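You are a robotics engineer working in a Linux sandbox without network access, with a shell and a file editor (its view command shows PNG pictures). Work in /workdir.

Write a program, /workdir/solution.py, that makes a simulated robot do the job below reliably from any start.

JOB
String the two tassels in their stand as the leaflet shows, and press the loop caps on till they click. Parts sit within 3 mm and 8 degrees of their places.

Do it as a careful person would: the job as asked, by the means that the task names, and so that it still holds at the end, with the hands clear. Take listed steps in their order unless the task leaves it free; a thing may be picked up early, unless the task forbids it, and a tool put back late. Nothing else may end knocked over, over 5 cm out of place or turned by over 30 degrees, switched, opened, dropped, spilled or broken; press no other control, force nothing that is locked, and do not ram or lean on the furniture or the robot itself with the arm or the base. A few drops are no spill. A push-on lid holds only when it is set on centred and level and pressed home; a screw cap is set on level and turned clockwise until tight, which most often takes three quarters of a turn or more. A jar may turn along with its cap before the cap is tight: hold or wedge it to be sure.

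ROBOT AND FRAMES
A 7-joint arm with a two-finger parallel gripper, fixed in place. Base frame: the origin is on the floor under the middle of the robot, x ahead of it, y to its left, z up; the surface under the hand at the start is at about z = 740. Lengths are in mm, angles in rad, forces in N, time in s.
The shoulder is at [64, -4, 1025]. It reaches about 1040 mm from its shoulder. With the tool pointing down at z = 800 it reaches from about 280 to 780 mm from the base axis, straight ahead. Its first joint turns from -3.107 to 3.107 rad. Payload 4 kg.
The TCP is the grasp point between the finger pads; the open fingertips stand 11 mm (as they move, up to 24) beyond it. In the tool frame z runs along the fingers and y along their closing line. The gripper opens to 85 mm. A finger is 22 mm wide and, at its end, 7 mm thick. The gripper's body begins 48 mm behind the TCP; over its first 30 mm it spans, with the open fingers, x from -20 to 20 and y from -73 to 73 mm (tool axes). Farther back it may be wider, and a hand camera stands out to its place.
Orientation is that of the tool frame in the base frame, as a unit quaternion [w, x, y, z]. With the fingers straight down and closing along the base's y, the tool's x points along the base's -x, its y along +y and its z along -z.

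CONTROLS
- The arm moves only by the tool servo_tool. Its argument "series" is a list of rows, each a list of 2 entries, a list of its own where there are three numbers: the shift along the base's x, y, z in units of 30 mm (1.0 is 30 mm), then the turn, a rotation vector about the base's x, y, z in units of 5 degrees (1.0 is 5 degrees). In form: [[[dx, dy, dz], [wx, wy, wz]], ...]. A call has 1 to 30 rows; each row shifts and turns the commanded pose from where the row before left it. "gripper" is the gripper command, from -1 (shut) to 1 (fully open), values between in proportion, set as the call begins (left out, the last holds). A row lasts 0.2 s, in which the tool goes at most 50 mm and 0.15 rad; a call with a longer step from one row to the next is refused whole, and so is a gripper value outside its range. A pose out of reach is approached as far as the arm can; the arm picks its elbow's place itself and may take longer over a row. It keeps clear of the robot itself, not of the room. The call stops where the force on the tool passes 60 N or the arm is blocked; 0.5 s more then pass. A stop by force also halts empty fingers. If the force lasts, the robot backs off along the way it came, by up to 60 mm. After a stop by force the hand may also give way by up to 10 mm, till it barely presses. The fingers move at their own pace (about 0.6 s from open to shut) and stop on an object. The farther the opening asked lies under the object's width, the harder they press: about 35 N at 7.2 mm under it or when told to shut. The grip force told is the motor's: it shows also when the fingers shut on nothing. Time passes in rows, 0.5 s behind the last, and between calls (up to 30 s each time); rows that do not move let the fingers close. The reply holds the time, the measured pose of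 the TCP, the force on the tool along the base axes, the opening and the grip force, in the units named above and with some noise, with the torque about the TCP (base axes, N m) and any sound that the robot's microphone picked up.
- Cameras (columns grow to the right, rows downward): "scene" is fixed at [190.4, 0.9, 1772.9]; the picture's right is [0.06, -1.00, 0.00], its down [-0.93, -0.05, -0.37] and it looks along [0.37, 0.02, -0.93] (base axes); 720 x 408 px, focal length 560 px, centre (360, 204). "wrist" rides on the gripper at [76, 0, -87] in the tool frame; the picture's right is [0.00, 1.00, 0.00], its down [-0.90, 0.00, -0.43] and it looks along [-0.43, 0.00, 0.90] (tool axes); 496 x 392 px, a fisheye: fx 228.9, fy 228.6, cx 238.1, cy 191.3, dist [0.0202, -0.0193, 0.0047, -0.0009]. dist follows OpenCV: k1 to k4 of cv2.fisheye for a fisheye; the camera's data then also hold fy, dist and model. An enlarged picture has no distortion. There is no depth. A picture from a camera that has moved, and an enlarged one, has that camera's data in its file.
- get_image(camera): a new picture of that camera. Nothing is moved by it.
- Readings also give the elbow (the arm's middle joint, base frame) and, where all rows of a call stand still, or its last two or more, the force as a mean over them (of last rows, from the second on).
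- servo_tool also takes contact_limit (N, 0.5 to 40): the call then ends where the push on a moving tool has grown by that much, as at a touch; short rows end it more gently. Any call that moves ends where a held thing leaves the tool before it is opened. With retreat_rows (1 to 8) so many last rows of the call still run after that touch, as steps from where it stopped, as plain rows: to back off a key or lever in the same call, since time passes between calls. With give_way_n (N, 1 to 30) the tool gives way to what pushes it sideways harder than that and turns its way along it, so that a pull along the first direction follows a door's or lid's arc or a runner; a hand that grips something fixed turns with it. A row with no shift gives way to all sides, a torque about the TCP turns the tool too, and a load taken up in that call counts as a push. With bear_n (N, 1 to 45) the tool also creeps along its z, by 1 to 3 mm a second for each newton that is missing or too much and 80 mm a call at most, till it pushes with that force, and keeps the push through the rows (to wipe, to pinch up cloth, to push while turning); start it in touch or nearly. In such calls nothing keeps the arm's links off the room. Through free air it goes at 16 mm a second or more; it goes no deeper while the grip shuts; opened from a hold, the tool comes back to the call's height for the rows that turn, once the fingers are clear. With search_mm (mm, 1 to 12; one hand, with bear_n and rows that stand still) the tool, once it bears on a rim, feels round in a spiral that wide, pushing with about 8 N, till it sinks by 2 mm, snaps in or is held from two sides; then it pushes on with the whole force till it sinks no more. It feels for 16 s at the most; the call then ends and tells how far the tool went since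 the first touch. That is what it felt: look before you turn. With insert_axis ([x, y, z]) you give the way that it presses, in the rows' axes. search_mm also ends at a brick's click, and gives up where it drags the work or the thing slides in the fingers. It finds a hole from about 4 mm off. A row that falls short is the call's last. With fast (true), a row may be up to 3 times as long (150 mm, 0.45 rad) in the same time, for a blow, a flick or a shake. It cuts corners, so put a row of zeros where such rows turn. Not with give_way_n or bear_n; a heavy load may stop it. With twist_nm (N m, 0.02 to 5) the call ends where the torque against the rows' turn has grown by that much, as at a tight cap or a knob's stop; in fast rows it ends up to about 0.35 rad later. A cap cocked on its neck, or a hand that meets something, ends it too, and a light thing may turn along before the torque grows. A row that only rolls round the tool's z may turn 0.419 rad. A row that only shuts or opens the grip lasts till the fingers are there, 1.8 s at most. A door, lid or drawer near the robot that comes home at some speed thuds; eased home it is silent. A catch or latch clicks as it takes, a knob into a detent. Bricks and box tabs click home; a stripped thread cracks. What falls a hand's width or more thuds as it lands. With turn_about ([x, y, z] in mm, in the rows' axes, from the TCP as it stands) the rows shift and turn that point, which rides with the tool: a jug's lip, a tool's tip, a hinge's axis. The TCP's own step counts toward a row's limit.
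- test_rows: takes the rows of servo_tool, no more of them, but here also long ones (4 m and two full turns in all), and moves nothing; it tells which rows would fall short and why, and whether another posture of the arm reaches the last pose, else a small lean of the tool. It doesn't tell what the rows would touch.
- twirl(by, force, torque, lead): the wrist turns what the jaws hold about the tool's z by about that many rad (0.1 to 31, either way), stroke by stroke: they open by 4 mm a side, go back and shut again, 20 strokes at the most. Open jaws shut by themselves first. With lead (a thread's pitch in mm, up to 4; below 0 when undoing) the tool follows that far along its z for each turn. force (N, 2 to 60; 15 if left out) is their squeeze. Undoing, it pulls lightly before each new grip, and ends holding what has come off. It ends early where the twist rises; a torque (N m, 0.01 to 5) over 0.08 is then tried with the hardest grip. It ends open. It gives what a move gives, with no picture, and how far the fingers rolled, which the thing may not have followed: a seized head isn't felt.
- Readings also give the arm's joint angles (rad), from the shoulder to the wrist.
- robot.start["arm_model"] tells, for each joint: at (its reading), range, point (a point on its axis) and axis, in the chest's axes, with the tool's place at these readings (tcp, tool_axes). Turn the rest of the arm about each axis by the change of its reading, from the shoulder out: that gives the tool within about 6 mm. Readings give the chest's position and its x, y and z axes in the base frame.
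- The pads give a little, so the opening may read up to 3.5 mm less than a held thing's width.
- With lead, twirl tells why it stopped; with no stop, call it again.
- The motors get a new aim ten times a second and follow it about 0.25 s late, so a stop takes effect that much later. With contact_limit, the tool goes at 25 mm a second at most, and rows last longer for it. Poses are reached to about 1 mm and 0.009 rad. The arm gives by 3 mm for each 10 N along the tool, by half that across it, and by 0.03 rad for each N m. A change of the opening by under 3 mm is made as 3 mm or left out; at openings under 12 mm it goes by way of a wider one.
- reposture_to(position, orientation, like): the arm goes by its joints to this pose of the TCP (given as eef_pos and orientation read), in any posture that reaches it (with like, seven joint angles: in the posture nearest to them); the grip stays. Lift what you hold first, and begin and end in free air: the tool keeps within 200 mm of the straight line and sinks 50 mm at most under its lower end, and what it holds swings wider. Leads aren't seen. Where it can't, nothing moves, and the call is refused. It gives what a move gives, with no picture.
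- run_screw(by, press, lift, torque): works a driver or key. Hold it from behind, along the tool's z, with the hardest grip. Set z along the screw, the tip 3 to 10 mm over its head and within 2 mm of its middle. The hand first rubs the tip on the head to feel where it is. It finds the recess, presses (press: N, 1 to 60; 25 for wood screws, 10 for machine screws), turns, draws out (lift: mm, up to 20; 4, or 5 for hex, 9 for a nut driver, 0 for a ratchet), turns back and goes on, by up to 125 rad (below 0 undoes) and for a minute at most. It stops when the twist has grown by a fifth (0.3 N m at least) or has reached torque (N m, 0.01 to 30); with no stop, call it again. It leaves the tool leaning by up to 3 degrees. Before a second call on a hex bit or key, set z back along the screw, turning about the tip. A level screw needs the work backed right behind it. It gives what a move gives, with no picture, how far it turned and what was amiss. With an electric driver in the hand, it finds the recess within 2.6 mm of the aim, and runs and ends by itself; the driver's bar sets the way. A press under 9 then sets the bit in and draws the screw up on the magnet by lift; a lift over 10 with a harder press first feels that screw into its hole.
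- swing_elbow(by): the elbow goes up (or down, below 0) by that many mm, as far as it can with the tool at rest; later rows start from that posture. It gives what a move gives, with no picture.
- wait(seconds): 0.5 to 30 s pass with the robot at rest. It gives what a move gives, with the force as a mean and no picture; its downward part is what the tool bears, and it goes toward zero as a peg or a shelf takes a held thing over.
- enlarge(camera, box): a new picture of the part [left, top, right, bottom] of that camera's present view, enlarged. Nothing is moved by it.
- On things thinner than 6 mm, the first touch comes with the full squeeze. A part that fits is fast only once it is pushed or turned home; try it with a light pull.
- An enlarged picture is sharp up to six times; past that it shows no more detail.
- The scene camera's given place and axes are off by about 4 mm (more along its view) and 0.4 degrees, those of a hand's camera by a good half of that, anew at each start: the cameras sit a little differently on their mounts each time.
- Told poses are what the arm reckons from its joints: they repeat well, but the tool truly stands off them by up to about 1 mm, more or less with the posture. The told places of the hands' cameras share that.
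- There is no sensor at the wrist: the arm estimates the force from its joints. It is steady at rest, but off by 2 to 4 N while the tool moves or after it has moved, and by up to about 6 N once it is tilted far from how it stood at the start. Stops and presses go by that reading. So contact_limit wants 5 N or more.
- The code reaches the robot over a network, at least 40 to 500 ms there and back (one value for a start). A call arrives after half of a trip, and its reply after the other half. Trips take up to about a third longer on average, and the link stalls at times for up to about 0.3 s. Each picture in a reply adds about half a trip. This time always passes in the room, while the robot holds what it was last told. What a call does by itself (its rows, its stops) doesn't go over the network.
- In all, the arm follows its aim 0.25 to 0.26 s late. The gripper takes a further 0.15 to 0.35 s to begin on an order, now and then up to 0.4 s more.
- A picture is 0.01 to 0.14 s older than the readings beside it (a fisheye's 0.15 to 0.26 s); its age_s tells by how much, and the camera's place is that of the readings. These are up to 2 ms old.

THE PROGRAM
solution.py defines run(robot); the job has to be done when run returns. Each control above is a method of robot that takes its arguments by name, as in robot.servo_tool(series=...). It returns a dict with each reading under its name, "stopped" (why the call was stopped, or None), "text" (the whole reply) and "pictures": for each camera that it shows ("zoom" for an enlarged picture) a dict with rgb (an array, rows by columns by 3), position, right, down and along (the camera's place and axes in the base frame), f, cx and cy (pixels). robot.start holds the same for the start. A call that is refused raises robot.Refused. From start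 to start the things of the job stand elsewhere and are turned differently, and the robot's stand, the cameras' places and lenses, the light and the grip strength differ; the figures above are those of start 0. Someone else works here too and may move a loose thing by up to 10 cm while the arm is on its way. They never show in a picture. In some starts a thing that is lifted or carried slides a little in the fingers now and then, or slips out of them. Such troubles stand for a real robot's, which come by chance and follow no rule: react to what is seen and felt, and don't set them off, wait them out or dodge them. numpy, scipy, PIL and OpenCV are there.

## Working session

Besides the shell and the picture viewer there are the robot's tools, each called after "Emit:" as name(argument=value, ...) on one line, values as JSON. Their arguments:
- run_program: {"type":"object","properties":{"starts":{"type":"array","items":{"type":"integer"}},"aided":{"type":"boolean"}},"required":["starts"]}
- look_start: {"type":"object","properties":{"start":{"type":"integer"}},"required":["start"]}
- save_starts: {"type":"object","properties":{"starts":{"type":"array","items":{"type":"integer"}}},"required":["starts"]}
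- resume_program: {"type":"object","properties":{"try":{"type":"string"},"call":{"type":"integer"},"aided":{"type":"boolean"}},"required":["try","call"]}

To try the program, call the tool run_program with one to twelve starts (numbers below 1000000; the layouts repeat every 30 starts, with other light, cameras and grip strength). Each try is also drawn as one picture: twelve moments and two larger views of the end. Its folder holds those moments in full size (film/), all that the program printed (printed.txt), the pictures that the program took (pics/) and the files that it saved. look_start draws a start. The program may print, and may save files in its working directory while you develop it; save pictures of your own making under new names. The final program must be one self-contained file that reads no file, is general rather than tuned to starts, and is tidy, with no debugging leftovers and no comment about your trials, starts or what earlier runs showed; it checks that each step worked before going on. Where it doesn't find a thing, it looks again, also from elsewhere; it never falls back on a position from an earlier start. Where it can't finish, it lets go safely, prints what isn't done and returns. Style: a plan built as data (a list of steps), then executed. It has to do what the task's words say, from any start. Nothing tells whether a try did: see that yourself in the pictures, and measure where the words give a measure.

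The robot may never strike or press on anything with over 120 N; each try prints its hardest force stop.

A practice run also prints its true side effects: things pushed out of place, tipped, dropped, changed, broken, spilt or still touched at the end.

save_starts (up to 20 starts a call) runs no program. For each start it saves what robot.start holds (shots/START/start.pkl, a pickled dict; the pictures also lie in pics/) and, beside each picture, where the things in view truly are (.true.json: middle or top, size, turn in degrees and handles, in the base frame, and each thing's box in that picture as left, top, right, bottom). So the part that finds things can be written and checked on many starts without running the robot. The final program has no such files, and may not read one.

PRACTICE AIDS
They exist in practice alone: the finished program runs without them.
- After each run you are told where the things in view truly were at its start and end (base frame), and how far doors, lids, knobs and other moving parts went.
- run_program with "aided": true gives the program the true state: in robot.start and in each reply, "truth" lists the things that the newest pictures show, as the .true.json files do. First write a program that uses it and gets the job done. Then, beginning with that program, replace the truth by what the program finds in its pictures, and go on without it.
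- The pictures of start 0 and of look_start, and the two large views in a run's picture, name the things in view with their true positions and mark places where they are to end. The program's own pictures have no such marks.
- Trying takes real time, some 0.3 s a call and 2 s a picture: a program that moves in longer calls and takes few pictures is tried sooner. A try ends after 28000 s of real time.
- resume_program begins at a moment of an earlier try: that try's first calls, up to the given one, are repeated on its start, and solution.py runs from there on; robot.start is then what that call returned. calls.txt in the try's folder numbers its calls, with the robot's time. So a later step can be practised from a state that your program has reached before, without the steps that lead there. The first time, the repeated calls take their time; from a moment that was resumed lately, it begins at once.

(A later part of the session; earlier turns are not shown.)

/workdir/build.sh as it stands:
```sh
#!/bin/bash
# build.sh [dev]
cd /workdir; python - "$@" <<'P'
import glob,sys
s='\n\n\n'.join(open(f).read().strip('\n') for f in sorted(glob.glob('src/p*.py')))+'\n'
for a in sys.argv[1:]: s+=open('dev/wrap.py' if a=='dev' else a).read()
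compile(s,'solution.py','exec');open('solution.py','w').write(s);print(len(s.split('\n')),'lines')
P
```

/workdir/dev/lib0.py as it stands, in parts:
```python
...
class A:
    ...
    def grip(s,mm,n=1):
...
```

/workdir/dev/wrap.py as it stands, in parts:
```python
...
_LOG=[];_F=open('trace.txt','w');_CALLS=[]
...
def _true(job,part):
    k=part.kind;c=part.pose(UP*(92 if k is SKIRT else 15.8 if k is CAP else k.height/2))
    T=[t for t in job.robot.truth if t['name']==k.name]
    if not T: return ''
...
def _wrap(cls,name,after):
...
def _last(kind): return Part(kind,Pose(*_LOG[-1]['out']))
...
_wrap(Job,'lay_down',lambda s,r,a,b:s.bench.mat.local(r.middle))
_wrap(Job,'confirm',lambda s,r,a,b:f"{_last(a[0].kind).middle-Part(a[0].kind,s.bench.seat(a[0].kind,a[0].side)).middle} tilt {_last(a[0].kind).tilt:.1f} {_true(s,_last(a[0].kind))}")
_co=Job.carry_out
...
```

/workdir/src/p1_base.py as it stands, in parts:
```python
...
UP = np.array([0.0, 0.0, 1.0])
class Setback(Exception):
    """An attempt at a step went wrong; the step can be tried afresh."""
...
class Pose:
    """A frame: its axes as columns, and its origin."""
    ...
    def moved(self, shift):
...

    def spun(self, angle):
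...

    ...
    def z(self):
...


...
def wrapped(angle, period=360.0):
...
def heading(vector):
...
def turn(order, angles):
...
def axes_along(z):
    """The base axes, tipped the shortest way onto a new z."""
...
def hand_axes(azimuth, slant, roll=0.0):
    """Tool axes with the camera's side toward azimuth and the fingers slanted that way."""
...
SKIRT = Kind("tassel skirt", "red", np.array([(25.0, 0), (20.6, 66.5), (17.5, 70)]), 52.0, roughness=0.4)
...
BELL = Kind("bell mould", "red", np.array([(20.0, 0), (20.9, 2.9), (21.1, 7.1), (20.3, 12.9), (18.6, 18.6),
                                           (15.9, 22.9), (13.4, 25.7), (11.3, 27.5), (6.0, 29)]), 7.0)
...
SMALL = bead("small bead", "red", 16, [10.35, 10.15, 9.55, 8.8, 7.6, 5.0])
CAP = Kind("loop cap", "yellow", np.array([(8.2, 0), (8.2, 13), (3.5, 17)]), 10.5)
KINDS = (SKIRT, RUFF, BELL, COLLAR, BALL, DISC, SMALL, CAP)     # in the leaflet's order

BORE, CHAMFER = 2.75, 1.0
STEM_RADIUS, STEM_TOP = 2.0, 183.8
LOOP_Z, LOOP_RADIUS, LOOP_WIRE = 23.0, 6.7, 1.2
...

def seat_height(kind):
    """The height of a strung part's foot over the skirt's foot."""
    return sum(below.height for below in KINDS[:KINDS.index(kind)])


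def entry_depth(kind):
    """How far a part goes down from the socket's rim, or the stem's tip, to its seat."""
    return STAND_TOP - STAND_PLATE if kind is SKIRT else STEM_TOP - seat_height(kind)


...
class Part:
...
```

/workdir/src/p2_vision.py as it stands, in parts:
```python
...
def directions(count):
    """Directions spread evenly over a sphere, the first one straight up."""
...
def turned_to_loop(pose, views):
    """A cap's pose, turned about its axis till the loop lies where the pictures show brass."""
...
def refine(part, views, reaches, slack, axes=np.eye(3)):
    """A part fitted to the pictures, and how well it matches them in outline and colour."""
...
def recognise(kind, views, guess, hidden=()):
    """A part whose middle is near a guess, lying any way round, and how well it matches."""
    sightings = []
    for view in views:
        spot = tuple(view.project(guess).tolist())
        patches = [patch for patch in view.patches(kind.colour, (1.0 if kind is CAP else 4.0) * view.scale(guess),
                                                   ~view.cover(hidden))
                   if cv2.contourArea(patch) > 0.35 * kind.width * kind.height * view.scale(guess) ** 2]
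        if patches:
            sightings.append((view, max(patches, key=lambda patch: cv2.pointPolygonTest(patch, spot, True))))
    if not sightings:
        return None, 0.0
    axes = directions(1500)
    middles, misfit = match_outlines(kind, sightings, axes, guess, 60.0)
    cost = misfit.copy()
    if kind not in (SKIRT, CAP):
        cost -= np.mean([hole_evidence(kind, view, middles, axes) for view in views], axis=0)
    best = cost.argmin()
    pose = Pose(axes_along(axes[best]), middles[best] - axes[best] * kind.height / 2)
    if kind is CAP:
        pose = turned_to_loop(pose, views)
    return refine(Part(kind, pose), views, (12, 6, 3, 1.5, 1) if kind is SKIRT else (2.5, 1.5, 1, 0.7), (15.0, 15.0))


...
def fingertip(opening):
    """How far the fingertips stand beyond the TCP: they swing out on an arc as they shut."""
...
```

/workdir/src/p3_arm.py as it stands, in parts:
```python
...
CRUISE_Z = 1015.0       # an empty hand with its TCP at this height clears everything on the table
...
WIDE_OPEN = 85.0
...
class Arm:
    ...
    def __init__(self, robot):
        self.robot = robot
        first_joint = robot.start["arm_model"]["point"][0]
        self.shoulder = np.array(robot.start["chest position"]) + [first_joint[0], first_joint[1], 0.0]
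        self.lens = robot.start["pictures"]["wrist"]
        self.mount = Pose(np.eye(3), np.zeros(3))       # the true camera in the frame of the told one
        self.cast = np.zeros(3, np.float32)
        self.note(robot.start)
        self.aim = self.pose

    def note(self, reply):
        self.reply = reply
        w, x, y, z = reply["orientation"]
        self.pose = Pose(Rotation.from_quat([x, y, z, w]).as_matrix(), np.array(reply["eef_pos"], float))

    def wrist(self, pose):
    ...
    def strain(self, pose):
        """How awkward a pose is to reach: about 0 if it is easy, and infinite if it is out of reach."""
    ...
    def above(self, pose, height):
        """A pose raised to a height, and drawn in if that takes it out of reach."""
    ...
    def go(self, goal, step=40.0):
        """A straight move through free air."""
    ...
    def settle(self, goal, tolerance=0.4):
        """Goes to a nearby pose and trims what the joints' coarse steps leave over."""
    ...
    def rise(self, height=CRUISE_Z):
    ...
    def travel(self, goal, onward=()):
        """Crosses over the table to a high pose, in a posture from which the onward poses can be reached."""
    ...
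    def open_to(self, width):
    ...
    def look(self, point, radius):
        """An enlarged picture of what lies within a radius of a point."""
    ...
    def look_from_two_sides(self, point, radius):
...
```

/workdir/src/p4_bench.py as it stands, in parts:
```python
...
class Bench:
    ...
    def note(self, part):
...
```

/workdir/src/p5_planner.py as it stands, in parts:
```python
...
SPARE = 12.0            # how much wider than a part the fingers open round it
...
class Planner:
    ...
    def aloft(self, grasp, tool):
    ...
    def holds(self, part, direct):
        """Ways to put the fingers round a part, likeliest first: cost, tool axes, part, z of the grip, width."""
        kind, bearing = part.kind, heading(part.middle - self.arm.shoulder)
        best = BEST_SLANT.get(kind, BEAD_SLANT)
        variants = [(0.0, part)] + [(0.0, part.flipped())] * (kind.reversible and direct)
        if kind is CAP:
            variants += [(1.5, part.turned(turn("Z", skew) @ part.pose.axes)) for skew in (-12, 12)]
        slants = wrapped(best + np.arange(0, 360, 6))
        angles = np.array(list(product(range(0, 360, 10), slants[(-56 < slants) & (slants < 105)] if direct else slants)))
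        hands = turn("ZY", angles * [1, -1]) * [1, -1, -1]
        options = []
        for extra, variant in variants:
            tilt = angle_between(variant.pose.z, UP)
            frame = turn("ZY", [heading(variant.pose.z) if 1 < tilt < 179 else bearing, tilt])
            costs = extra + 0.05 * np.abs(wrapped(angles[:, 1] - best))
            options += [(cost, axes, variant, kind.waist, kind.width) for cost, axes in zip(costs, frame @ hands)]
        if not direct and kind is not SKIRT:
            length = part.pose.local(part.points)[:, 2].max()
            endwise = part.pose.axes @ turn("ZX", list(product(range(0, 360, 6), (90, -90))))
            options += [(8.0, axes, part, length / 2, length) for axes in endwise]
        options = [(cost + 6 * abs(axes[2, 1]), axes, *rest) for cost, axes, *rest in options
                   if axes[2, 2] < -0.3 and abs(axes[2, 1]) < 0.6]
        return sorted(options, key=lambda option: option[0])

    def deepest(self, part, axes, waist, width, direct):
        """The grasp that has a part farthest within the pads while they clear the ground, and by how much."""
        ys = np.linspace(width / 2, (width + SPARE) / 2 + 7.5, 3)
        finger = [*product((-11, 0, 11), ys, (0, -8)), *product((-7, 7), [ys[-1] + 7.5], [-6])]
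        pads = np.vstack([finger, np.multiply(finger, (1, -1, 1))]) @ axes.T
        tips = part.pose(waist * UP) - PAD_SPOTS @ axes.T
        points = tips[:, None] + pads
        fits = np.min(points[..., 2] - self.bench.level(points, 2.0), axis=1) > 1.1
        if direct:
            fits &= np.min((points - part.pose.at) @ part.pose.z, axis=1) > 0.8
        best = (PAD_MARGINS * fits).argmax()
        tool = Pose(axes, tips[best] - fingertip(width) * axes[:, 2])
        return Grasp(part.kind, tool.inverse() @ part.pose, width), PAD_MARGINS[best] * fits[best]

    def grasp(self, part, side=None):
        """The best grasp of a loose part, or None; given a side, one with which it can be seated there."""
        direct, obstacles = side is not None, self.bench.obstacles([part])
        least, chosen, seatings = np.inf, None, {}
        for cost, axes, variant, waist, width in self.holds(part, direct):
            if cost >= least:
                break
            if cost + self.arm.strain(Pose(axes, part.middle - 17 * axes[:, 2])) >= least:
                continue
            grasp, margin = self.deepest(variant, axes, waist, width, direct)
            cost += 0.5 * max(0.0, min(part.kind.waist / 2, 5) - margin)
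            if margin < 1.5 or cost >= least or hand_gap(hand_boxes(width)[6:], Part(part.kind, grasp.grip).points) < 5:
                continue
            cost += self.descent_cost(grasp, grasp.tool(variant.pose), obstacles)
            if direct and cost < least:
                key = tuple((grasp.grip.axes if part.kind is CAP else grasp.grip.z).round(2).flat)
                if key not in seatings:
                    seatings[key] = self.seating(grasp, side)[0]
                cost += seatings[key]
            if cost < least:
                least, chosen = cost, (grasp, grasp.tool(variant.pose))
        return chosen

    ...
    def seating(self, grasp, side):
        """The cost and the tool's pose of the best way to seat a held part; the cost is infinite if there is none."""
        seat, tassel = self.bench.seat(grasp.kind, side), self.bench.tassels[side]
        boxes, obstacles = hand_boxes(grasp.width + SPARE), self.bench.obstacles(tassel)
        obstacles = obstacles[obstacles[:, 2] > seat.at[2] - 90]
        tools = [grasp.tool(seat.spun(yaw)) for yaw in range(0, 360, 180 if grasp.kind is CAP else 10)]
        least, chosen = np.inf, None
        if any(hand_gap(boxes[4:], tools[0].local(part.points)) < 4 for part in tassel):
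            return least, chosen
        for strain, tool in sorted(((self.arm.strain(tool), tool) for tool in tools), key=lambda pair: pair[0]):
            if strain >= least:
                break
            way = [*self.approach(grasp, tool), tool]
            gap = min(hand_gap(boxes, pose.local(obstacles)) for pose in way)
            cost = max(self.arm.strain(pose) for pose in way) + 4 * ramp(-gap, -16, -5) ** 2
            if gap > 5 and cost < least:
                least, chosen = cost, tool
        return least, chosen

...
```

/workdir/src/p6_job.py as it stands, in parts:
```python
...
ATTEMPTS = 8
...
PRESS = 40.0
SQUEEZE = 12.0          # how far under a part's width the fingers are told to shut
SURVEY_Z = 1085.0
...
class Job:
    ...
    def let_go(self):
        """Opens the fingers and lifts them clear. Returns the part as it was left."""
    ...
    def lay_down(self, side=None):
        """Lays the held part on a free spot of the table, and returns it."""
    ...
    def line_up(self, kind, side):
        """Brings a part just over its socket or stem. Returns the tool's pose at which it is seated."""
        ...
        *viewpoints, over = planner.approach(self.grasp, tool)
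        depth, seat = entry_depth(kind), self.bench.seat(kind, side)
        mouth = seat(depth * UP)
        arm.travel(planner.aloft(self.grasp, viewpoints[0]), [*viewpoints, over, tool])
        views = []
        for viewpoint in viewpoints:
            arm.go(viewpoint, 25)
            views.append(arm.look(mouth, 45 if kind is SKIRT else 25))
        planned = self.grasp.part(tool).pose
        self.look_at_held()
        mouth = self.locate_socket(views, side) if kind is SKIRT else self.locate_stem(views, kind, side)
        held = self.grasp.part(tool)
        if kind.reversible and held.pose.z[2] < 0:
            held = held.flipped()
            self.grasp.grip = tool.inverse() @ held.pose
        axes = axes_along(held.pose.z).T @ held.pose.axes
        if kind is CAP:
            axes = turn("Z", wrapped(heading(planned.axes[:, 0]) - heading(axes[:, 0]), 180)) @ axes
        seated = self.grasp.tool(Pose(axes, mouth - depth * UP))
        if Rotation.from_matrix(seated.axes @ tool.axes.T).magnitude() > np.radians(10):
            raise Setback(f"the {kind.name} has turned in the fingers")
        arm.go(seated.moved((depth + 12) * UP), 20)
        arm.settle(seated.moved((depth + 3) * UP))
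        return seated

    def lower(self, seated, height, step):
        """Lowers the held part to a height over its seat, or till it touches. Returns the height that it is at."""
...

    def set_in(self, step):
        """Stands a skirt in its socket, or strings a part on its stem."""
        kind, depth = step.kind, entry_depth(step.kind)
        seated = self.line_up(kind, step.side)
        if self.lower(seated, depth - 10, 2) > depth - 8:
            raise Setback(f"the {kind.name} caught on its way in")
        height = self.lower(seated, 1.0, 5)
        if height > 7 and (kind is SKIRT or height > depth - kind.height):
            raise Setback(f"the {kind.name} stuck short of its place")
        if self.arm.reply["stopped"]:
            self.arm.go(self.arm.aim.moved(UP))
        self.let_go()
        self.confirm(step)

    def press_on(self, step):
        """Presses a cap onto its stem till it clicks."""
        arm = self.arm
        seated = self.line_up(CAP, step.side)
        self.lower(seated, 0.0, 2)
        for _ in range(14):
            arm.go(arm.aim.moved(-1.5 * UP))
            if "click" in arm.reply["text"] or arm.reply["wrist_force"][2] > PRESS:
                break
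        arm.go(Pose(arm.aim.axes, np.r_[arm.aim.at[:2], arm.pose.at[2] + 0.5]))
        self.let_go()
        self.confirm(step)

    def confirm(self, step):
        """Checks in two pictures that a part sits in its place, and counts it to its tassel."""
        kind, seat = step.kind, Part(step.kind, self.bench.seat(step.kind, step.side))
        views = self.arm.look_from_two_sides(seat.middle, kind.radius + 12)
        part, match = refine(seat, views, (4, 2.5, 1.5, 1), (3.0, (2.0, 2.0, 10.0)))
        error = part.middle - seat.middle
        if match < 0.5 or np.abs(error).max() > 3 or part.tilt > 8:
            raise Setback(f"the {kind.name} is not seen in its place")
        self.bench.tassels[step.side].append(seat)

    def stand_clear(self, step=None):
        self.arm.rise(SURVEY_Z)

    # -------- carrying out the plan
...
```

View /workdir/a.png

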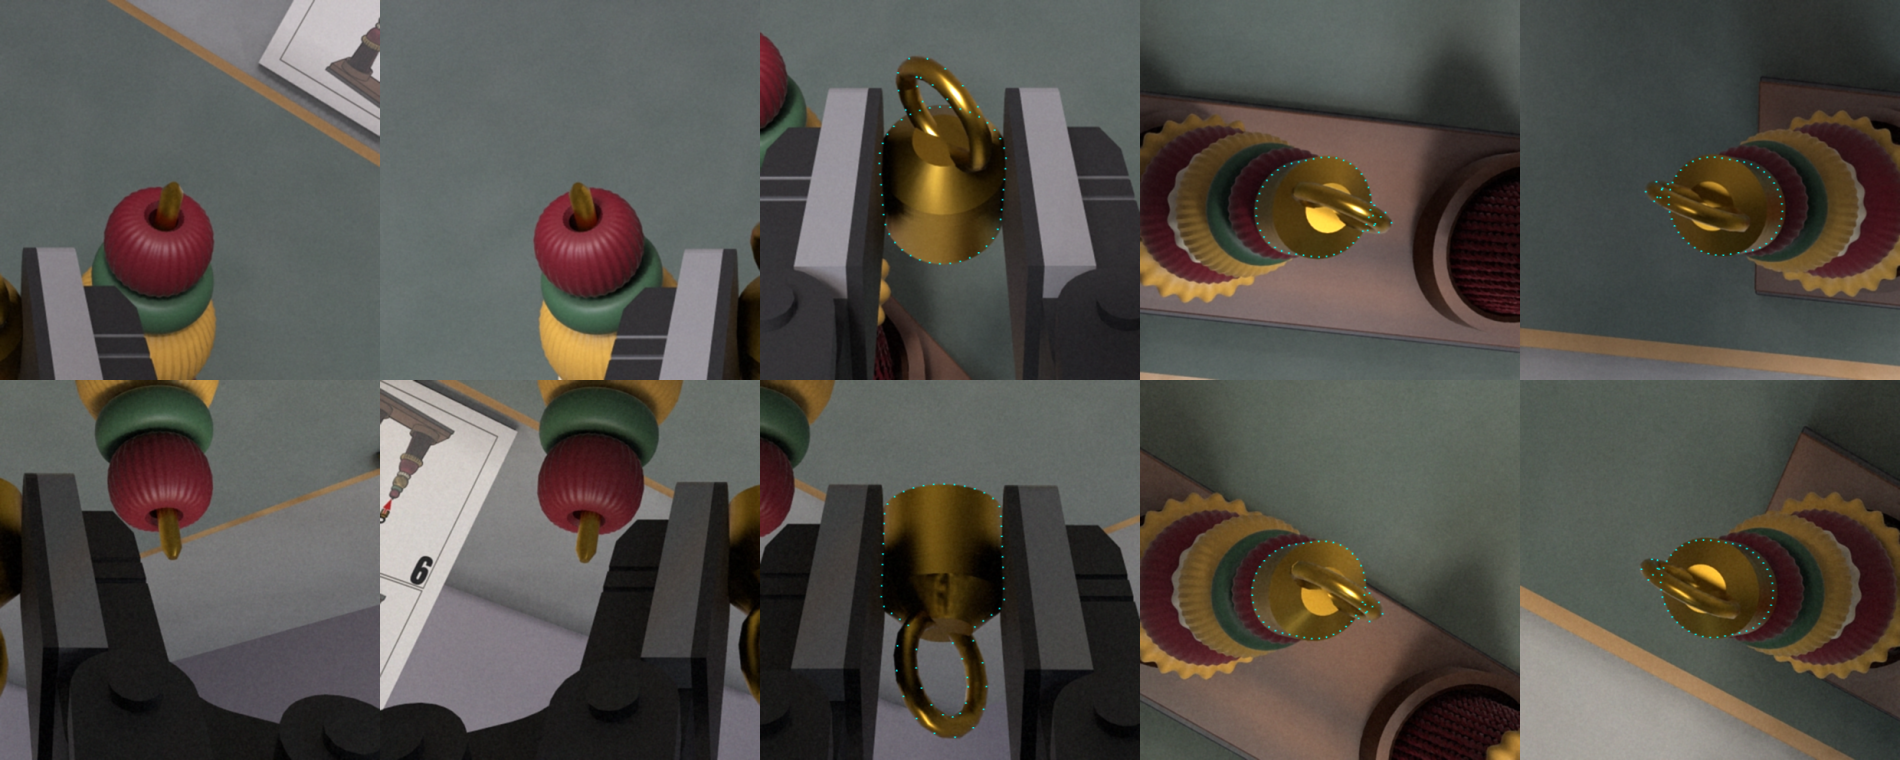

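```bash
cd /workdir && cat > dev/ed.py <<'E'
class F:
    def __init__(s,n):
        import glob;s.p=glob.glob(f'/workdir/src/p{n}*.py')[0] if isinstance(n,int) else '/workdir/'+n;s.t=open(s.p).read()
    def rep(s,a,b,count=1):
        assert s.t.count(a)==count,(s.t.count(a),a);s.t=s.t.replace(a,b);open(s.p,'w').write(s.t);return s
    def between(s,a,b,new):
        i=s.t.index(a);j=s.t.index(b,i) if b else len(s.t);s.t=s.t[:i]+new+s.t[j:];open(s.p,'w').write(s.t);return s
E
python - <<'E'
import sys;sys.path.insert(0,'dev')
from ed import F
F(1).between('def seat_height','def entry_depth','''def seat_height(kind):
    """The height of a strung part's foot over the skirt's foot; for a cap, before it is pressed."""
    return sum(below.height + PLAY.get(below, 0.0) for below in KINDS[:KINDS.index(kind)])


''').rep('BORE, CHAMFER =','PLAY = {SKIRT: 1.5, SMALL: 2.8}         # between a part\'s top and the next one\'s foot\nBORE, CHAMFER =')
F(2).rep('''    axes = directions(1500)
''','''    axes = directions(1500)
    axes = axes[axes[:, 2] >= (-1.0 if kind is BELL else 0.0 if kind.reversible else -0.45)]
''')
F(3).rep('''        self.reply = reply
''','''        self.reply = reply
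        self.clicks += any(line.startswith("heard") and ("snap" in line or "click" in line)
                           for line in reply["text"].splitlines())
''').rep('''        self.note(robot.start)
''','''        self.clicks = 0
        self.note(robot.start)
''')
F(5).rep("@ part.pose.z, axis=1) > 0.8","@ part.pose.z, axis=1) > (-2.0 if part.kind is CAP else 0.8)"
).rep("key = tuple((grasp.grip.axes if part.kind is CAP else grasp.grip.z).round(2).flat)","key = tuple(grasp.grip.z.round(2))"
).rep("range(0, 360, 180 if grasp.kind is CAP else 10)","range(0, 360, 10)")
f=F(6)
f.rep('''        planned = self.grasp.part(tool).pose
''','').rep('''        axes = axes_along(held.pose.z).T @ held.pose.axes
        if kind is CAP:
            axes = turn("Z", wrapped(heading(planned.axes[:, 0]) - heading(axes[:, 0]), 180)) @ axes
        seated = self.grasp.tool(Pose(axes, mouth - depth * UP))
        if Rotation.from_matrix(seated.axes @ tool.axes.T).magnitude() > np.radians(10):
            raise Setback(f"the {kind.name} has turned in the fingers")
''','''        if held.tilt > 10:
            raise Setback(f"the {kind.name} has turned in the fingers")
        seated = self.grasp.tool(Pose(axes_along(held.pose.z).T @ held.pose.axes, mouth - depth * UP))
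''')
f.between('    def set_in(',None,'''    def set_in(self, step):
        """Stands a skirt in its socket, or puts a part on its stem."""
        kind, depth = step.kind, entry_depth(step.kind)
        if self.retrying and self.grasp is None and self.confirm(step):
            return
        seated = self.line_up(kind, step.side)
        if self.lower(seated, max(depth - 10, 0.5), 2) > depth - (3.5 if kind is CAP else 7):
            raise Setback(f"the {kind.name} caught on its way in")
        if kind is not CAP and self.lower(seated, 1.0, 5) > (5 if kind is SKIRT else depth - kind.height):
            raise Setback(f"the {kind.name} stuck short of its place")
        if self.arm.reply["stopped"]:
            self.arm.go(self.arm.aim.moved(0.5 * UP))
        self.let_go()
        if not self.confirm(step):
            raise Setback(f"the {kind.name} is not seen in its place")

    def inspect(self, kind, side):
        """The part that two pictures show in its place, or None."""
        seat = Part(kind, self.bench.seat(kind, side))
        views = self.arm.look_from_two_sides(seat.middle, kind.radius + 15)
        if kind is CAP:
            seat = Part(CAP, turned_to_loop(seat.pose, views))
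        part, match = refine(seat, views, (4, 2.5, 1.5, 1), (3.0, (1.0, 1.0, 15.0)))
        return part if match > 0.5 and np.all(np.abs(part.middle - seat.middle) < (3, 3, 4)) else None

    def confirm(self, step):
        """Counts a part to its tassel if it is seen in its place."""
        if self.inspect(step.kind, step.side) is None:
            return False
        self.bench.tassels[step.side].append(Part(step.kind, self.bench.seat(step.kind, step.side)))
        return True

    def loop_twist(self, cap):
        """How far a cap's loop is turned from the line of the stand."""
        return wrapped(heading(cap.pose.axes[:, 0]) - heading(self.bench.stand.axes[:, 0]), 180)

    def take_loop(self, cap):
        """Grips a cap's loop from above, with the fingertips over its shoulder, and turns it into line."""
        arm, twist, width = self.arm, self.loop_twist(cap), 2 * LOOP_WIRE
        at = cap.pose(CAP.height * UP) + (fingertip(width) + 2.0) * UP
        tools = [Pose(self.bench.stand.axes @ hand_axes(azimuth, 0.0), at) for azimuth in (90, -90)]
        tool = min(tools, key=lambda tool: arm.strain(tool) + arm.strain(tool.spun(-twist)))
        turned = tool.spun(-twist)
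        arm.open_to(2 * LOOP_RADIUS + SPARE)
        arm.travel(arm.above(turned, CRUISE_Z), [turned, tool])
        arm.go(turned, 8)
        seen, match = refine(cap, [arm.look(cap.middle, 30)], (2.5, 1.5, 1), ((2.0, 2.0, 0.1), 0.1))
        if match < 0.4:
            raise Setback("the cap is not clear between the fingers")
        arm.settle(turned.moved(seen.middle - cap.middle))
        arm.open_to(0.0)
        arm.go(Pose(tool.axes, arm.aim.at))

    def press_till_click(self):
        arm, start = self.arm, self.arm.aim
        unloaded = arm.reply["wrist_force"][2]
        while arm.clicks == self.clicks and arm.reply["wrist_force"][2] - unloaded < PRESS and start.at[2] - arm.pose.at[2] < 9:
            arm.go(arm.aim.moved(-1.2 * UP))
        arm.go(start, 4)

    def press_on(self, step):
        """Turns a cap's loop as the leaflet shows it, and presses the cap on till it clicks."""
        arm, cap = self.arm, self.inspect(CAP, step.side)
        if cap is None:
            self.bench.tassels[step.side][KINDS.index(CAP):] = []
            self.set_in(step)
            raise Setback("the cap had to be set on again")
        self.take_loop(cap)
        self.press_till_click()
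        arm.open_to(2 * LOOP_RADIUS + SPARE)
        arm.rise()
        arm.open_to(WIDE_OPEN)
        if arm.clicks == self.clicks:
            raise Setback("the cap did not click")
        cap = self.inspect(CAP, step.side)
        if cap is None or abs(self.loop_twist(cap)) > 6:
            raise Setback("the cap is not seen sitting as the leaflet shows")
        self.clicks = arm.clicks

    def stand_clear(self, step):
        if self.grasp:
            self.lay_down()
        self.arm.rise(SURVEY_Z)

    # -------- carrying out the plan

    def recover(self):
        """After a setback: lifts the hand clear, with the part if it still has it."""
        arm = self.arm
        arm.note(self.robot.wait(seconds=1.0))
        if self.grasp and arm.reply["grasp_force"] > 8:
            arm.go(self.planner.aloft(self.grasp, arm.aim), 15)
            return
        if self.grasp or arm.reply["grasp_force"] > 8:
            arm.open_to(arm.reply["opening"] + SQUEEZE + SPARE)
        self.grasp = None
        arm.rise()
        arm.open_to(WIDE_OPEN)

    def carry_out(self, step, troubled=False):
        """Tries a step till it is done. False if it could not be."""
        for attempt in range(ATTEMPTS):
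            self.retrying = troubled or attempt > 0
            try:
                if self.retrying:
                    self.recover()
                step.action(self, step)
                return True
            except Setback as setback:
                print(f"{step.text}: {setback}")
        return False


@dataclass(frozen=True)
class Step:
    text: str
    action: callable
    kind: Kind = None
    side: int = None


SIDES = tuple(enumerate(("left", "right")))
PLAN = [
    Step("find the stand and the parts", Job.survey),
    *(Step(f"stand a skirt in the {name} socket", Job.set_in, SKIRT, side) for side, name in SIDES),
    *(Step(f"string the {name} {kind.name}", Job.set_in, kind, side) for kind in KINDS[1:-1] for side, name in SIDES),
    *(Step(f"{verb} the {name} loop cap on", action, CAP, side)
      for side, name in SIDES for verb, action in (("set", Job.set_in), ("press", Job.press_on))),
    Step("take the hand clear", Job.stand_clear),
]


def run(robot):
    job = Job(robot)
    for index, step in enumerate(PLAN):
        if not job.carry_out(step):
            job.carry_out(PLAN[-1], troubled=True)
            print("Not done:", "; ".join(left.text for left in PLAN[index:-1] or PLAN[-1:]))
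            return
    print("Both tassels are strung, and both caps have clicked.")
''')
w=F('dev/wrap.py')
w.between("_wrap(Job,'confirm'","_co=",'''_wrap(Job,'inspect',lambda s,r,a,b:f"{'ok' if r else 'NONE'} {_last(a[0]).middle-Part(a[0],s.bench.seat(*a)).middle} tilt {_last(a[0]).tilt:.1f} twist {s.loop_twist(_last(a[0])):.1f} {_true(s,_last(a[0]))}")
_wrap(Job,'take_loop',lambda s,r,a,b:f"open {s.arm.reply['opening']} at {s.arm.pose.at} shift {_LOG[-1]['out'][1]-_LOG[-1]['pose'][1]}")
_wrap(Job,'press_till_click',lambda s,r,a,b:[(c[2]['eef_pos'][2],c[2]['wrist_force'][2]) for c in _CALLS[-6:] if 'eef_pos' in c[2]])
''')
E
./build.sh dev
```

```text
1582 lines
```

Emit:
run_program(starts=[0,1,3,4,5,9], aided=true)

```text
start 0: the program crashed; ended at 947 s after 878 calls; force stops 0; side effects: tassel loop0 is still touched; picture: runs/010_start0/film.png
truly, at the start (base frame, mm): tassel skirt middle [686.0, 401.0, 841.0], turned 144.0 degrees; ruff middle [381.0, 112.0, 746.0], turned 17.0 degrees; bell mould middle [390.0, 248.0, 755.0], turned 59.0 degrees; collar middle [572.0, 325.0, 753.0], turned 143.0 degrees; ball mould middle [603.0, -138.0, 762.0], turned 32.0 degrees; disc bead middle [587.0, 142.0, 753.0], turned -63.0 degrees; small bead middle [668.0, 148.0, 757.0], turned 77.0 degrees; tassel skirt middle [720.0, -155.0, 841.0], turned 10.0 degrees; ruff middle [512.0, -311.0, 755.0], turned 162.0 degrees; bell mould middle [672.0, -336.0, 763.0], turned 110.0 degrees; collar middle [630.0, -218.0, 753.0], turned 150.0 degrees; ball mould middle [693.0, 47.0, 762.0], turned -108.0 degrees; disc bead middle [708.0, -16.0, 753.0], turned 12.0 degrees; small bead middle [436.0, -153.0, 748.0], turned 81.0 degrees; loop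 cap middle [505.0, 222.0, 757.0], turned 12.0 degrees; loop cap middle [723.0, -242.0, 757.0], turned 40.0 degrees
truly, at the end (base frame, mm): ruff middle [524.0, 51.0, 847.0], turned 97.0 degrees; bell mould middle [524.0, 51.0, 868.0], turned -21.0 degrees; collar middle [524.0, 50.0, 887.0], turned 98.0 degrees; ball mould middle [523.0, -80.0, 905.0], turned 29.0 degrees; disc bead middle [524.0, 51.0, 923.0], turned -27.0 degrees; small bead middle [525.0, 51.0, 936.0], turned 66.0 degrees; tassel skirt middle [524.0, 50.0, 861.0], turned -26.0 degrees; bell mould middle [523.0, -80.0, 868.0], turned 152.0 degrees; collar middle [523.0, -80.0, 887.0], turned 163.0 degrees; ball mould middle [524.0, 51.0, 905.0], turned -105.0 degrees; disc bead middle [523.0, -80.0, 923.0], turned 1.0 degrees; small bead middle [523.0, -81.0, 936.0], turned 40.0 degrees; loop cap middle [524.0, 51.0, 962.0], turned 90.0 degrees; loop cap middle [723.0, -242.0, 757.0], turned 40.0 degrees; tassel stand middle [524.0, -16.0, 768.0], turned -90.0 degrees; tassel work board middle [609.0, -16.0, 744.0], turned -90.0 degrees
string the left collar: the collar is no longer where it was
Traceback (most recent call last):
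  File "solution.py", line 1579, in run
    try: _run(r)
         ~~~~^^^
  File "solution.py", line 1503, in run
    if not job.carry_out(step):
           ~~~~~~~~~~~~~^^^^^^
  File "solution.py", line 1575, in _c
    _S['step']=step.text;_p('STEP',step.text,'t',s.arm.reply['clock'],len(s.bench.loose) if s.bench else '');return _co(s,step)
                                                                                                                    ~~~^^^^^^^^
  File "solution.py", line 1474, in carry_out
    step.action(self, step)
    ~~~~~~~~~~~^^^^^^^^^^^^
  File "solution.py", line 1436, in press_on
    self.press_till_click()
    ~~~~~~~~~~~~~~~~~~~~~^^
  File "solution.py", line 1552, in _g
    try: r=f(s,*a,**k)
           ~^^^^^^^^^^
  File "solution.py", line 1424, in press_till_click
    while arm.clicks == self.clicks and arm.reply["wrist_force"][2] - unloaded < PRESS and start.at[2] - arm.pose.at[2] < 9:
                        ^^^^^^^^^^^
AttributeError: 'Job' object has no attribute 'clicks'

start 1: the program crashed; ended at 1441 s after 1266 calls; force stops 0; side effects: tassel bead1 on the floor; picture: runs/010_start1/film.png
truly, at the start (base frame, mm): tassel skirt middle [705.0, 313.0, 841.0], turned -80.0 degrees; ruff middle [708.0, 79.0, 755.0], turned 155.0 degrees; bell mould middle [528.0, 135.0, 763.0], turned 28.0 degrees; collar middle [570.0, 307.0, 753.0], turned -108.0 degrees; ball mould middle [458.0, 145.0, 753.0], turned -22.0 degrees; disc bead middle [434.0, 67.0, 744.0], turned -73.0 degrees; small bead middle [484.0, 230.0, 750.0], turned -75.0 degrees; tassel skirt middle [719.0, -183.0, 841.0], turned 41.0 degrees; ruff middle [493.0, -261.0, 754.0], turned 29.0 degrees; bell mould middle [362.0, -289.0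, 755.0], turned -117.0 degrees; collar middle [590.0, -345.0, 753.0], turned -28.0 degrees; ball mould middle [614.0, -469.0, 762.0], turned -3.0 degrees; disc bead middle [708.0, -404.0, 753.0], turned -109.0 degrees; small bead middle [703.0, -324.0, 757.0], turned -24.0 degrees; loop cap middle [636.0, 79.0, 757.0], turned 107.0 degrees; loop cap middle [644.0, -197.0, 757.0], turned 117.0 degrees
truly, at the end (base frame, mm): tassel skirt middle [573.0, -131.0, 861.0], turned -78.0 degrees; ruff middle [573.0, 0.0, 847.0], turned 145.0 degrees; bell mould middle [572.0, -1.0, 868.0], turned 90.0 degrees; collar middle [573.0, -1.0, 887.0], turned -140.0 degrees; ball mould middle [573.0, -1.0, 905.0], turned -108.0 degrees; disc bead middle [574.0, 0.0, 923.0], turned -143.0 degrees; small bead middle [574.0, 0.0, 936.0], turned -169.0 degrees; tassel skirt middle [573.0, -1.0, 861.0], turned 105.0 degrees; ruff middle [572.0, -131.0, 847.0], turned -173.0 degrees; bell mould middle [573.0, -131.0, 868.0], turned -37.0 degrees; collar middle [573.0, -132.0, 887.0], turned -9.0 degrees; ball mould middle [573.0, -131.0, 905.0], turned 27.0 degrees; disc bead middle [573.0, -131.0, 923.0], turned -86.0 degrees; loop cap middle [636.0, 79.0, 757.0], turned 107.0 degrees; loop cap middle [645.0, -198.0, 757.0], turned 119.0 degrees
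string the left ball mould: the ball mould is no longer where it was
string the left small bead: the fingers did not close on the small bead as expected
string the right small bead: a move was cut short (stopped in row 4: the held thing left the tool; the commanded pose is now the measured one)
string the right small bead: no small bead is in sight
string the right small bead: no small bead is in sight
string the right small bead: no small bead is in sight
string the right small bead: no small bead is in sight
string the right small bead: no small bead is in sight
string the right small bead: no small bead is in sight
string the right small bead: no small bead is in sight
Traceback (most recent call last):
  File "solution.py", line 1579, in run
    try: _run(r)
         ~~~~^^^
  File "solution.py", line 1504, in run
    job.carry_out(PLAN[-1], troubled=True)
    ~~~~~~~~~~~~~^^^^^^^^^^^^^^^^^^^^^^^^^
TypeError: _c() got an unexpected keyword argument 'troubled'

start 3: the program crashed; ended at 1053 s after 926 calls; force stops 0; side effects: tassel loop0 is still touched; picture: runs/010_start3/film.png
truly, at the start (base frame, mm): tassel skirt middle [693.0, 327.0, 841.0], turned 171.0 degrees; ruff middle [438.0, 167.0, 746.0], turned -155.0 degrees; bell mould middle [510.0, 345.0, 763.0], turned -15.0 degrees; collar middle [693.0, 173.0, 753.0], turned 129.0 degrees; ball mould middle [777.0, 342.0, 762.0], turned 80.0 degrees; disc bead middle [730.0, 79.0, 753.0], turned -95.0 degrees; small bead middle [546.0, 452.0, 757.0], turned 104.0 degrees; tassel skirt middle [666.0, -247.0, 841.0], turned -166.0 degrees; ruff middle [666.0, -382.0, 755.0], turned 139.0 degrees; bell mould middle [486.0, -128.0, 760.0], turned -102.0 degrees; collar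 middle [416.0, -409.0, 744.0], turned -18.0 degrees; ball mould middle [695.0, -89.0, 762.0], turned 142.0 degrees; disc bead middle [677.0, -171.0, 753.0], turned -9.0 degrees; small bead middle [784.0, -187.0, 757.0], turned 64.0 degrees; loop cap middle [587.0, 391.0, 757.0], turned 137.0 degrees; loop cap middle [735.0, -177.0, 757.0], turned -18.0 degrees
truly, at the end (base frame, mm): tassel skirt middle [573.0, 100.0, 861.0], turned 163.0 degrees; ruff middle [573.0, 100.0, 847.0], turned -116.0 degrees; bell mould middle [573.0, -31.0, 868.0], turned -55.0 degrees; collar middle [574.0, 99.0, 887.0], turned -152.0 degrees; ball mould middle [573.0, -31.0, 905.0], turned -13.0 degrees; disc bead middle [573.0, 99.0, 923.0], turned -99.0 degrees; small bead middle [574.0, -31.0, 936.0], turned 54.0 degrees; tassel skirt middle [573.0, -31.0, 861.0], turned -103.0 degrees; ruff middle [574.0, -31.0, 847.0], turned 166.0 degrees; bell mould middle [573.0, 100.0, 868.0], turned -135.0 degrees; collar middle [574.0, -31.0, 887.0], turned 33.0 degrees; ball mould middle [574.0, 100.0, 905.0], turned 85.0 degrees; disc bead middle [574.0, -31.0, 923.0], turned -6.0 degrees; small bead middle [573.0, 99.0, 936.0], turned 89.0 degrees; loop cap middle [574.0, 99.0, 962.0], turned 89.0 degrees; loop cap middle [735.0, -177.0, 757.0], turned -18.0 degrees
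string the right ruff: the ruff is no longer where it was
string the right ball mould: a move was cut short (stopped in row 5: the held thing left the tool; the commanded pose is now the measured one)
Traceback (most recent call last):
  File "solution.py", line 1579, in run
    try: _run(r)
         ~~~~^^^
  File "solution.py", line 1503, in run
    if not job.carry_out(step):
           ~~~~~~~~~~~~~^^^^^^
  File "solution.py", line 1575, in _c
    _S['step']=step.text;_p('STEP',step.text,'t',s.arm.reply['clock'],len(s.bench.loose) if s.bench else '');return _co(s,step)
                                                                                                                    ~~~^^^^^^^^
  File "solution.py", line 1474, in carry_out
    step.action(self, step)
    ~~~~~~~~~~~^^^^^^^^^^^^
  File "solution.py", line 1436, in press_on
    self.press_till_click()
    ~~~~~~~~~~~~~~~~~~~~~^^
  File "solution.py", line 1552, in _g
    try: r=f(s,*a,**k)
           ~^^^^^^^^^^
  File "solution.py", line 1424, in press_till_click
    while arm.clicks == self.clicks and arm.reply["wrist_force"][2] - unloaded < PRESS and start.at[2] - arm.pose.at[2] < 9:
                        ^^^^^^^^^^^
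AttributeError: 'Job' object has no attribute 'clicks'

start 4: the program crashed; ended at 1069 s after 872 calls; force stops 0; side effects: tassel loop1 is still touched; picture: runs/010_start4/film.png
truly, at the start (base frame, mm): tassel skirt middle [490.0, 384.0, 841.0], turned -69.0 degrees; ruff middle [655.0, 350.0, 755.0], turned 117.0 degrees; bell mould middle [561.0, 520.0, 763.0], turned -121.0 degrees; collar middle [375.0, 394.0, 744.0], turned -139.0 degrees; ball mould middle [677.0, 444.0, 762.0], turned -15.0 degrees; disc bead middle [399.0, 341.0, 744.0], turned 56.0 degrees; small bead middle [507.0, 604.0, 757.0], turned 159.0 degrees; tassel skirt middle [630.0, -94.0, 841.0], turned -81.0 degrees; ruff middle [560.0, -234.0, 755.0], turned 54.0 degrees; bell mould middle [720.0, -120.0, 763.0], turned -29.0 degrees; collar middle [704.0, 53.0, 753.0], turned -97.0 degrees; ball mould middle [384.0, -17.0, 755.0], turned -141.0 degrees; disc bead middle [463.0, -124.0, 753.0], turned -173.0 degrees; small bead middle [694.0, -28.0, 757.0], turned 47.0 degrees; loop cap middle [500.0, 462.0, 757.0], turned 164.0 degrees; loop cap middle [682.0, 108.0, 757.0], turned 21.0 degrees
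truly, at the end (base frame, mm): tassel skirt middle [523.0, 249.0, 861.0], turned -124.0 degrees; ruff middle [523.0, 249.0, 847.0], turned 48.0 degrees; bell mould middle [523.0, 249.0, 868.0], turned -146.0 degrees; collar middle [523.0, 249.0, 887.0], turned -158.0 degrees; ball mould middle [524.0, 250.0, 905.0], turned -23.0 degrees; disc bead middle [523.0, 249.0, 923.0], turned 36.0 degrees; small bead middle [523.0, 119.0, 936.0], turned 118.0 degrees; tassel skirt middle [523.0, 119.0, 861.0], turned -4.0 degrees; ruff middle [522.0, 118.0, 847.0], turned 74.0 degrees; bell mould middle [522.0, 119.0, 868.0], turned -18.0 degrees; collar middle [523.0, 118.0, 887.0], turned -11.0 degrees; ball mould middle [522.0, 119.0, 905.0], turned -114.0 degrees; disc bead middle [523.0, 119.0, 923.0], turned 177.0 degrees; small bead middle [523.0, 249.0, 936.0], turned 77.0 degrees; loop cap middle [500.0, 462.0, 757.0], turned 164.0 degrees; loop cap middle [524.0, 250.0, 962.0], turned 90.0 degrees
string the left bell mould: the bell mould is no longer where it was
Traceback (most recent call last):
  File "solution.py", line 1579, in run
    try: _run(r)
         ~~~~^^^
  File "solution.py", line 1503, in run
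    if not job.carry_out(step):
           ~~~~~~~~~~~~~^^^^^^
  File "solution.py", line 1575, in _c
    _S['step']=step.text;_p('STEP',step.text,'t',s.arm.reply['clock'],len(s.bench.loose) if s.bench else '');return _co(s,step)
                                                                                                                    ~~~^^^^^^^^
  File "solution.py", line 1474, in carry_out
    step.action(self, step)
    ~~~~~~~~~~~^^^^^^^^^^^^
  File "solution.py", line 1436, in press_on
    self.press_till_click()
    ~~~~~~~~~~~~~~~~~~~~~^^
  File "solution.py", line 1552, in _g
    try: r=f(s,*a,**k)
           ~^^^^^^^^^^
  File "solution.py", line 1424, in press_till_click
    while arm.clicks == self.clicks and arm.reply["wrist_force"][2] - unloaded < PRESS and start.at[2] - arm.pose.at[2] < 9:
                        ^^^^^^^^^^^
AttributeError: 'Job' object has no attribute 'clicks'

start 5: the program crashed; ended at 959 s after 855 calls; force stops 0; side effects: tassel loop0 is still touched; picture: runs/010_start5/film.png
truly, at the start (base frame, mm): tassel skirt middle [930.0, -85.0, 841.0], turned -108.0 degrees; ruff middle [605.0, 117.0, 746.0], turned -104.0 degrees; bell mould middle [718.0, -213.0, 763.0], turned 103.0 degrees; collar middle [810.0, -273.0, 753.0], turned -135.0 degrees; ball mould middle [702.0, -305.0, 762.0], turned -93.0 degrees; disc bead middle [740.0, -139.0, 753.0], turned 119.0 degrees; small bead middle [604.0, -103.0, 757.0], turned 47.0 degrees; tassel skirt middle [344.0, -593.0, 841.0], turned -165.0 degrees; ruff middle [284.0, -341.0, 746.0], turned -50.0 degrees; bell mould middle [320.0, -445.0, 763.0], turned 166.0 degrees; collar middle [362.0, -279.0, 744.0], turned -145.0 degrees; ball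 mould middle [393.0, -345.0, 762.0], turned -22.0 degrees; disc bead middle [561.0, -413.0, 753.0], turned -57.0 degrees; small bead middle [513.0, -573.0, 757.0], turned 4.0 degrees; loop cap middle [637.0, -41.0, 748.0], turned -73.0 degrees; loop cap middle [628.0, -448.0, 757.0], turned -2.0 degrees
truly, at the end (base frame, mm): tassel skirt middle [617.0, -194.0, 861.0], turned -156.0 degrees; ruff middle [616.0, -194.0, 847.0], turned -138.0 degrees; bell mould middle [617.0, -193.0, 868.0], turned 177.0 degrees; collar middle [617.0, -194.0, 887.0], turned -127.0 degrees; ball mould middle [617.0, -194.0, 905.0], turned -164.0 degrees; disc bead middle [616.0, -194.0, 923.0], turned -174.0 degrees; small bead middle [617.0, -194.0, 936.0], turned 69.0 degrees; tassel skirt middle [525.0, -285.0, 861.0], turned -87.0 degrees; ruff middle [524.0, -285.0, 847.0], turned -73.0 degrees; bell mould middle [525.0, -286.0, 868.0], turned -169.0 degrees; ball mould middle [525.0, -285.0, 905.0], turned -2.0 degrees; disc bead middle [524.0, -286.0, 923.0], turned -138.0 degrees; small bead middle [524.0, -286.0, 936.0], turned 20.0 degrees; loop cap middle [617.0, -194.0, 962.0], turned 45.0 degrees; loop cap middle [629.0, -448.0, 757.0], turned -2.0 degrees; tassel stand middle [571.0, -240.0, 768.0], turned -135.0 degrees
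Traceback (most recent call last):
  File "solution.py", line 1579, in run
    try: _run(r)
         ~~~~^^^
  File "solution.py", line 1503, in run
    if not job.carry_out(step):
           ~~~~~~~~~~~~~^^^^^^
  File "solution.py", line 1575, in _c
    _S['step']=step.text;_p('STEP',step.text,'t',s.arm.reply['clock'],len(s.bench.loose) if s.bench else '');return _co(s,step)
                                                                                                                    ~~~^^^^^^^^
  File "solution.py", line 1474, in carry_out
    step.action(self, step)
    ~~~~~~~~~~~^^^^^^^^^^^^
  File "solution.py", line 1436, in press_on
    self.press_till_click()
    ~~~~~~~~~~~~~~~~~~~~~^^
  File "solution.py", line 1552, in _g
    try: r=f(s,*a,**k)
           ~^^^^^^^^^^
  File "solution.py", line 1424, in press_till_click
    while arm.clicks == self.clicks and arm.reply["wrist_force"][2] - unloaded < PRESS and start.at[2] - arm.pose.at[2] < 9:
                        ^^^^^^^^^^^
AttributeError: 'Job' object has no attribute 'clicks'

start 9: the program crashed; ended at 1312 s after 888 calls; force stops 0; side effects: tassel loop1 is still touched; picture: runs/010_start9/film.png
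truly, at the start (base frame, mm): tassel skirt middle [329.0, 415.0, 758.0], turned -95.0 degrees; ruff middle [654.0, 102.0, 755.0], turned 155.0 degrees; bell mould middle [558.0, 167.0, 763.0], turned 80.0 degrees; collar middle [442.0, 210.0, 750.0], turned -126.0 degrees; ball mould middle [693.0, 256.0, 762.0], turned 107.0 degrees; disc bead middle [444.0, 122.0, 750.0], turned -90.0 degrees; small bead middle [724.0, 369.0, 757.0], turned 32.0 degrees; tassel skirt middle [715.0, -365.0, 841.0], turned -3.0 degrees; ruff middle [490.0, -389.0, 755.0], turned 51.0 degrees; bell mould middle [648.0, -376.0, 763.0], turned -156.0 degrees; collar middle [688.0, -210.0, 753.0], turned -41.0 degrees; ball mould middle [473.0, -188.0, 762.0], turned 180.0 degrees; disc bead middle [616.0, -128.0, 753.0], turned -92.0 degrees; small bead middle [605.0, -235.0, 757.0], turned 151.0 degrees; loop cap middle [568.0, 426.0, 748.0], turned 102.0 degrees; loop cap middle [712.0, -129.0, 757.0], turned -112.0 degrees
truly, at the end (base frame, mm): tassel skirt middle [524.0, 50.0, 861.0], turned 160.0 degrees; ruff middle [523.0, 50.0, 848.0], turned -146.0 degrees; bell mould middle [524.0, 49.0, 868.0], turned 117.0 degrees; collar middle [524.0, 50.0, 887.0], turned 60.0 degrees; ball mould middle [524.0, -81.0, 905.0], turned 0.0 degrees; disc bead middle [524.0, 50.0, 923.0], turned 93.0 degrees; small bead middle [524.0, -81.0, 936.0], turned -9.0 degrees; tassel skirt middle [524.0, -81.0, 861.0], turned 64.0 degrees; ruff middle [524.0, -81.0, 847.0], turned 100.0 degrees; bell mould middle [523.0, -82.0, 868.0], turned -158.0 degrees; collar middle [523.0, -82.0, 887.0], turned -40.0 degrees; ball mould middle [524.0, 50.0, 905.0], turned -151.0 degrees; disc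 bead middle [524.0, -81.0, 923.0], turned 171.0 degrees; small bead middle [525.0, 51.0, 936.0], turned -178.0 degrees; loop cap middle [568.0, 426.0, 748.0], turned 102.0 degrees; loop cap middle [525.0, 50.0, 962.0], turned -90.0 degrees
string the right ball mould: the ball mould is no longer where it was
Traceback (most recent call last):
  File "solution.py", line 1579, in run
    try: _run(r)
         ~~~~^^^
  File "solution.py", line 1503, in run
    if not job.carry_out(step):
           ~~~~~~~~~~~~~^^^^^^
  File "solution.py", line 1575, in _c
    _S['step']=step.text;_p('STEP',step.text,'t',s.arm.reply['clock'],len(s.bench.loose) if s.bench else '');return _co(s,step)
                                                                                                                    ~~~^^^^^^^^
  File "solution.py", line 1474, in carry_out
    step.action(self, step)
    ~~~~~~~~~~~^^^^^^^^^^^^
  File "solution.py", line 1436, in press_on
    self.press_till_click()
    ~~~~~~~~~~~~~~~~~~~~~^^
  File "solution.py", line 1552, in _g
    try: r=f(s,*a,**k)
           ~^^^^^^^^^^
  File "solution.py", line 1424, in press_till_click
    while arm.clicks == self.clicks and arm.reply["wrist_force"][2] - unloaded < PRESS and start.at[2] - arm.pose.at[2] < 9:
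                        ^^^^^^^^^^^
AttributeError: 'Job' object has no attribute 'clicks'
```

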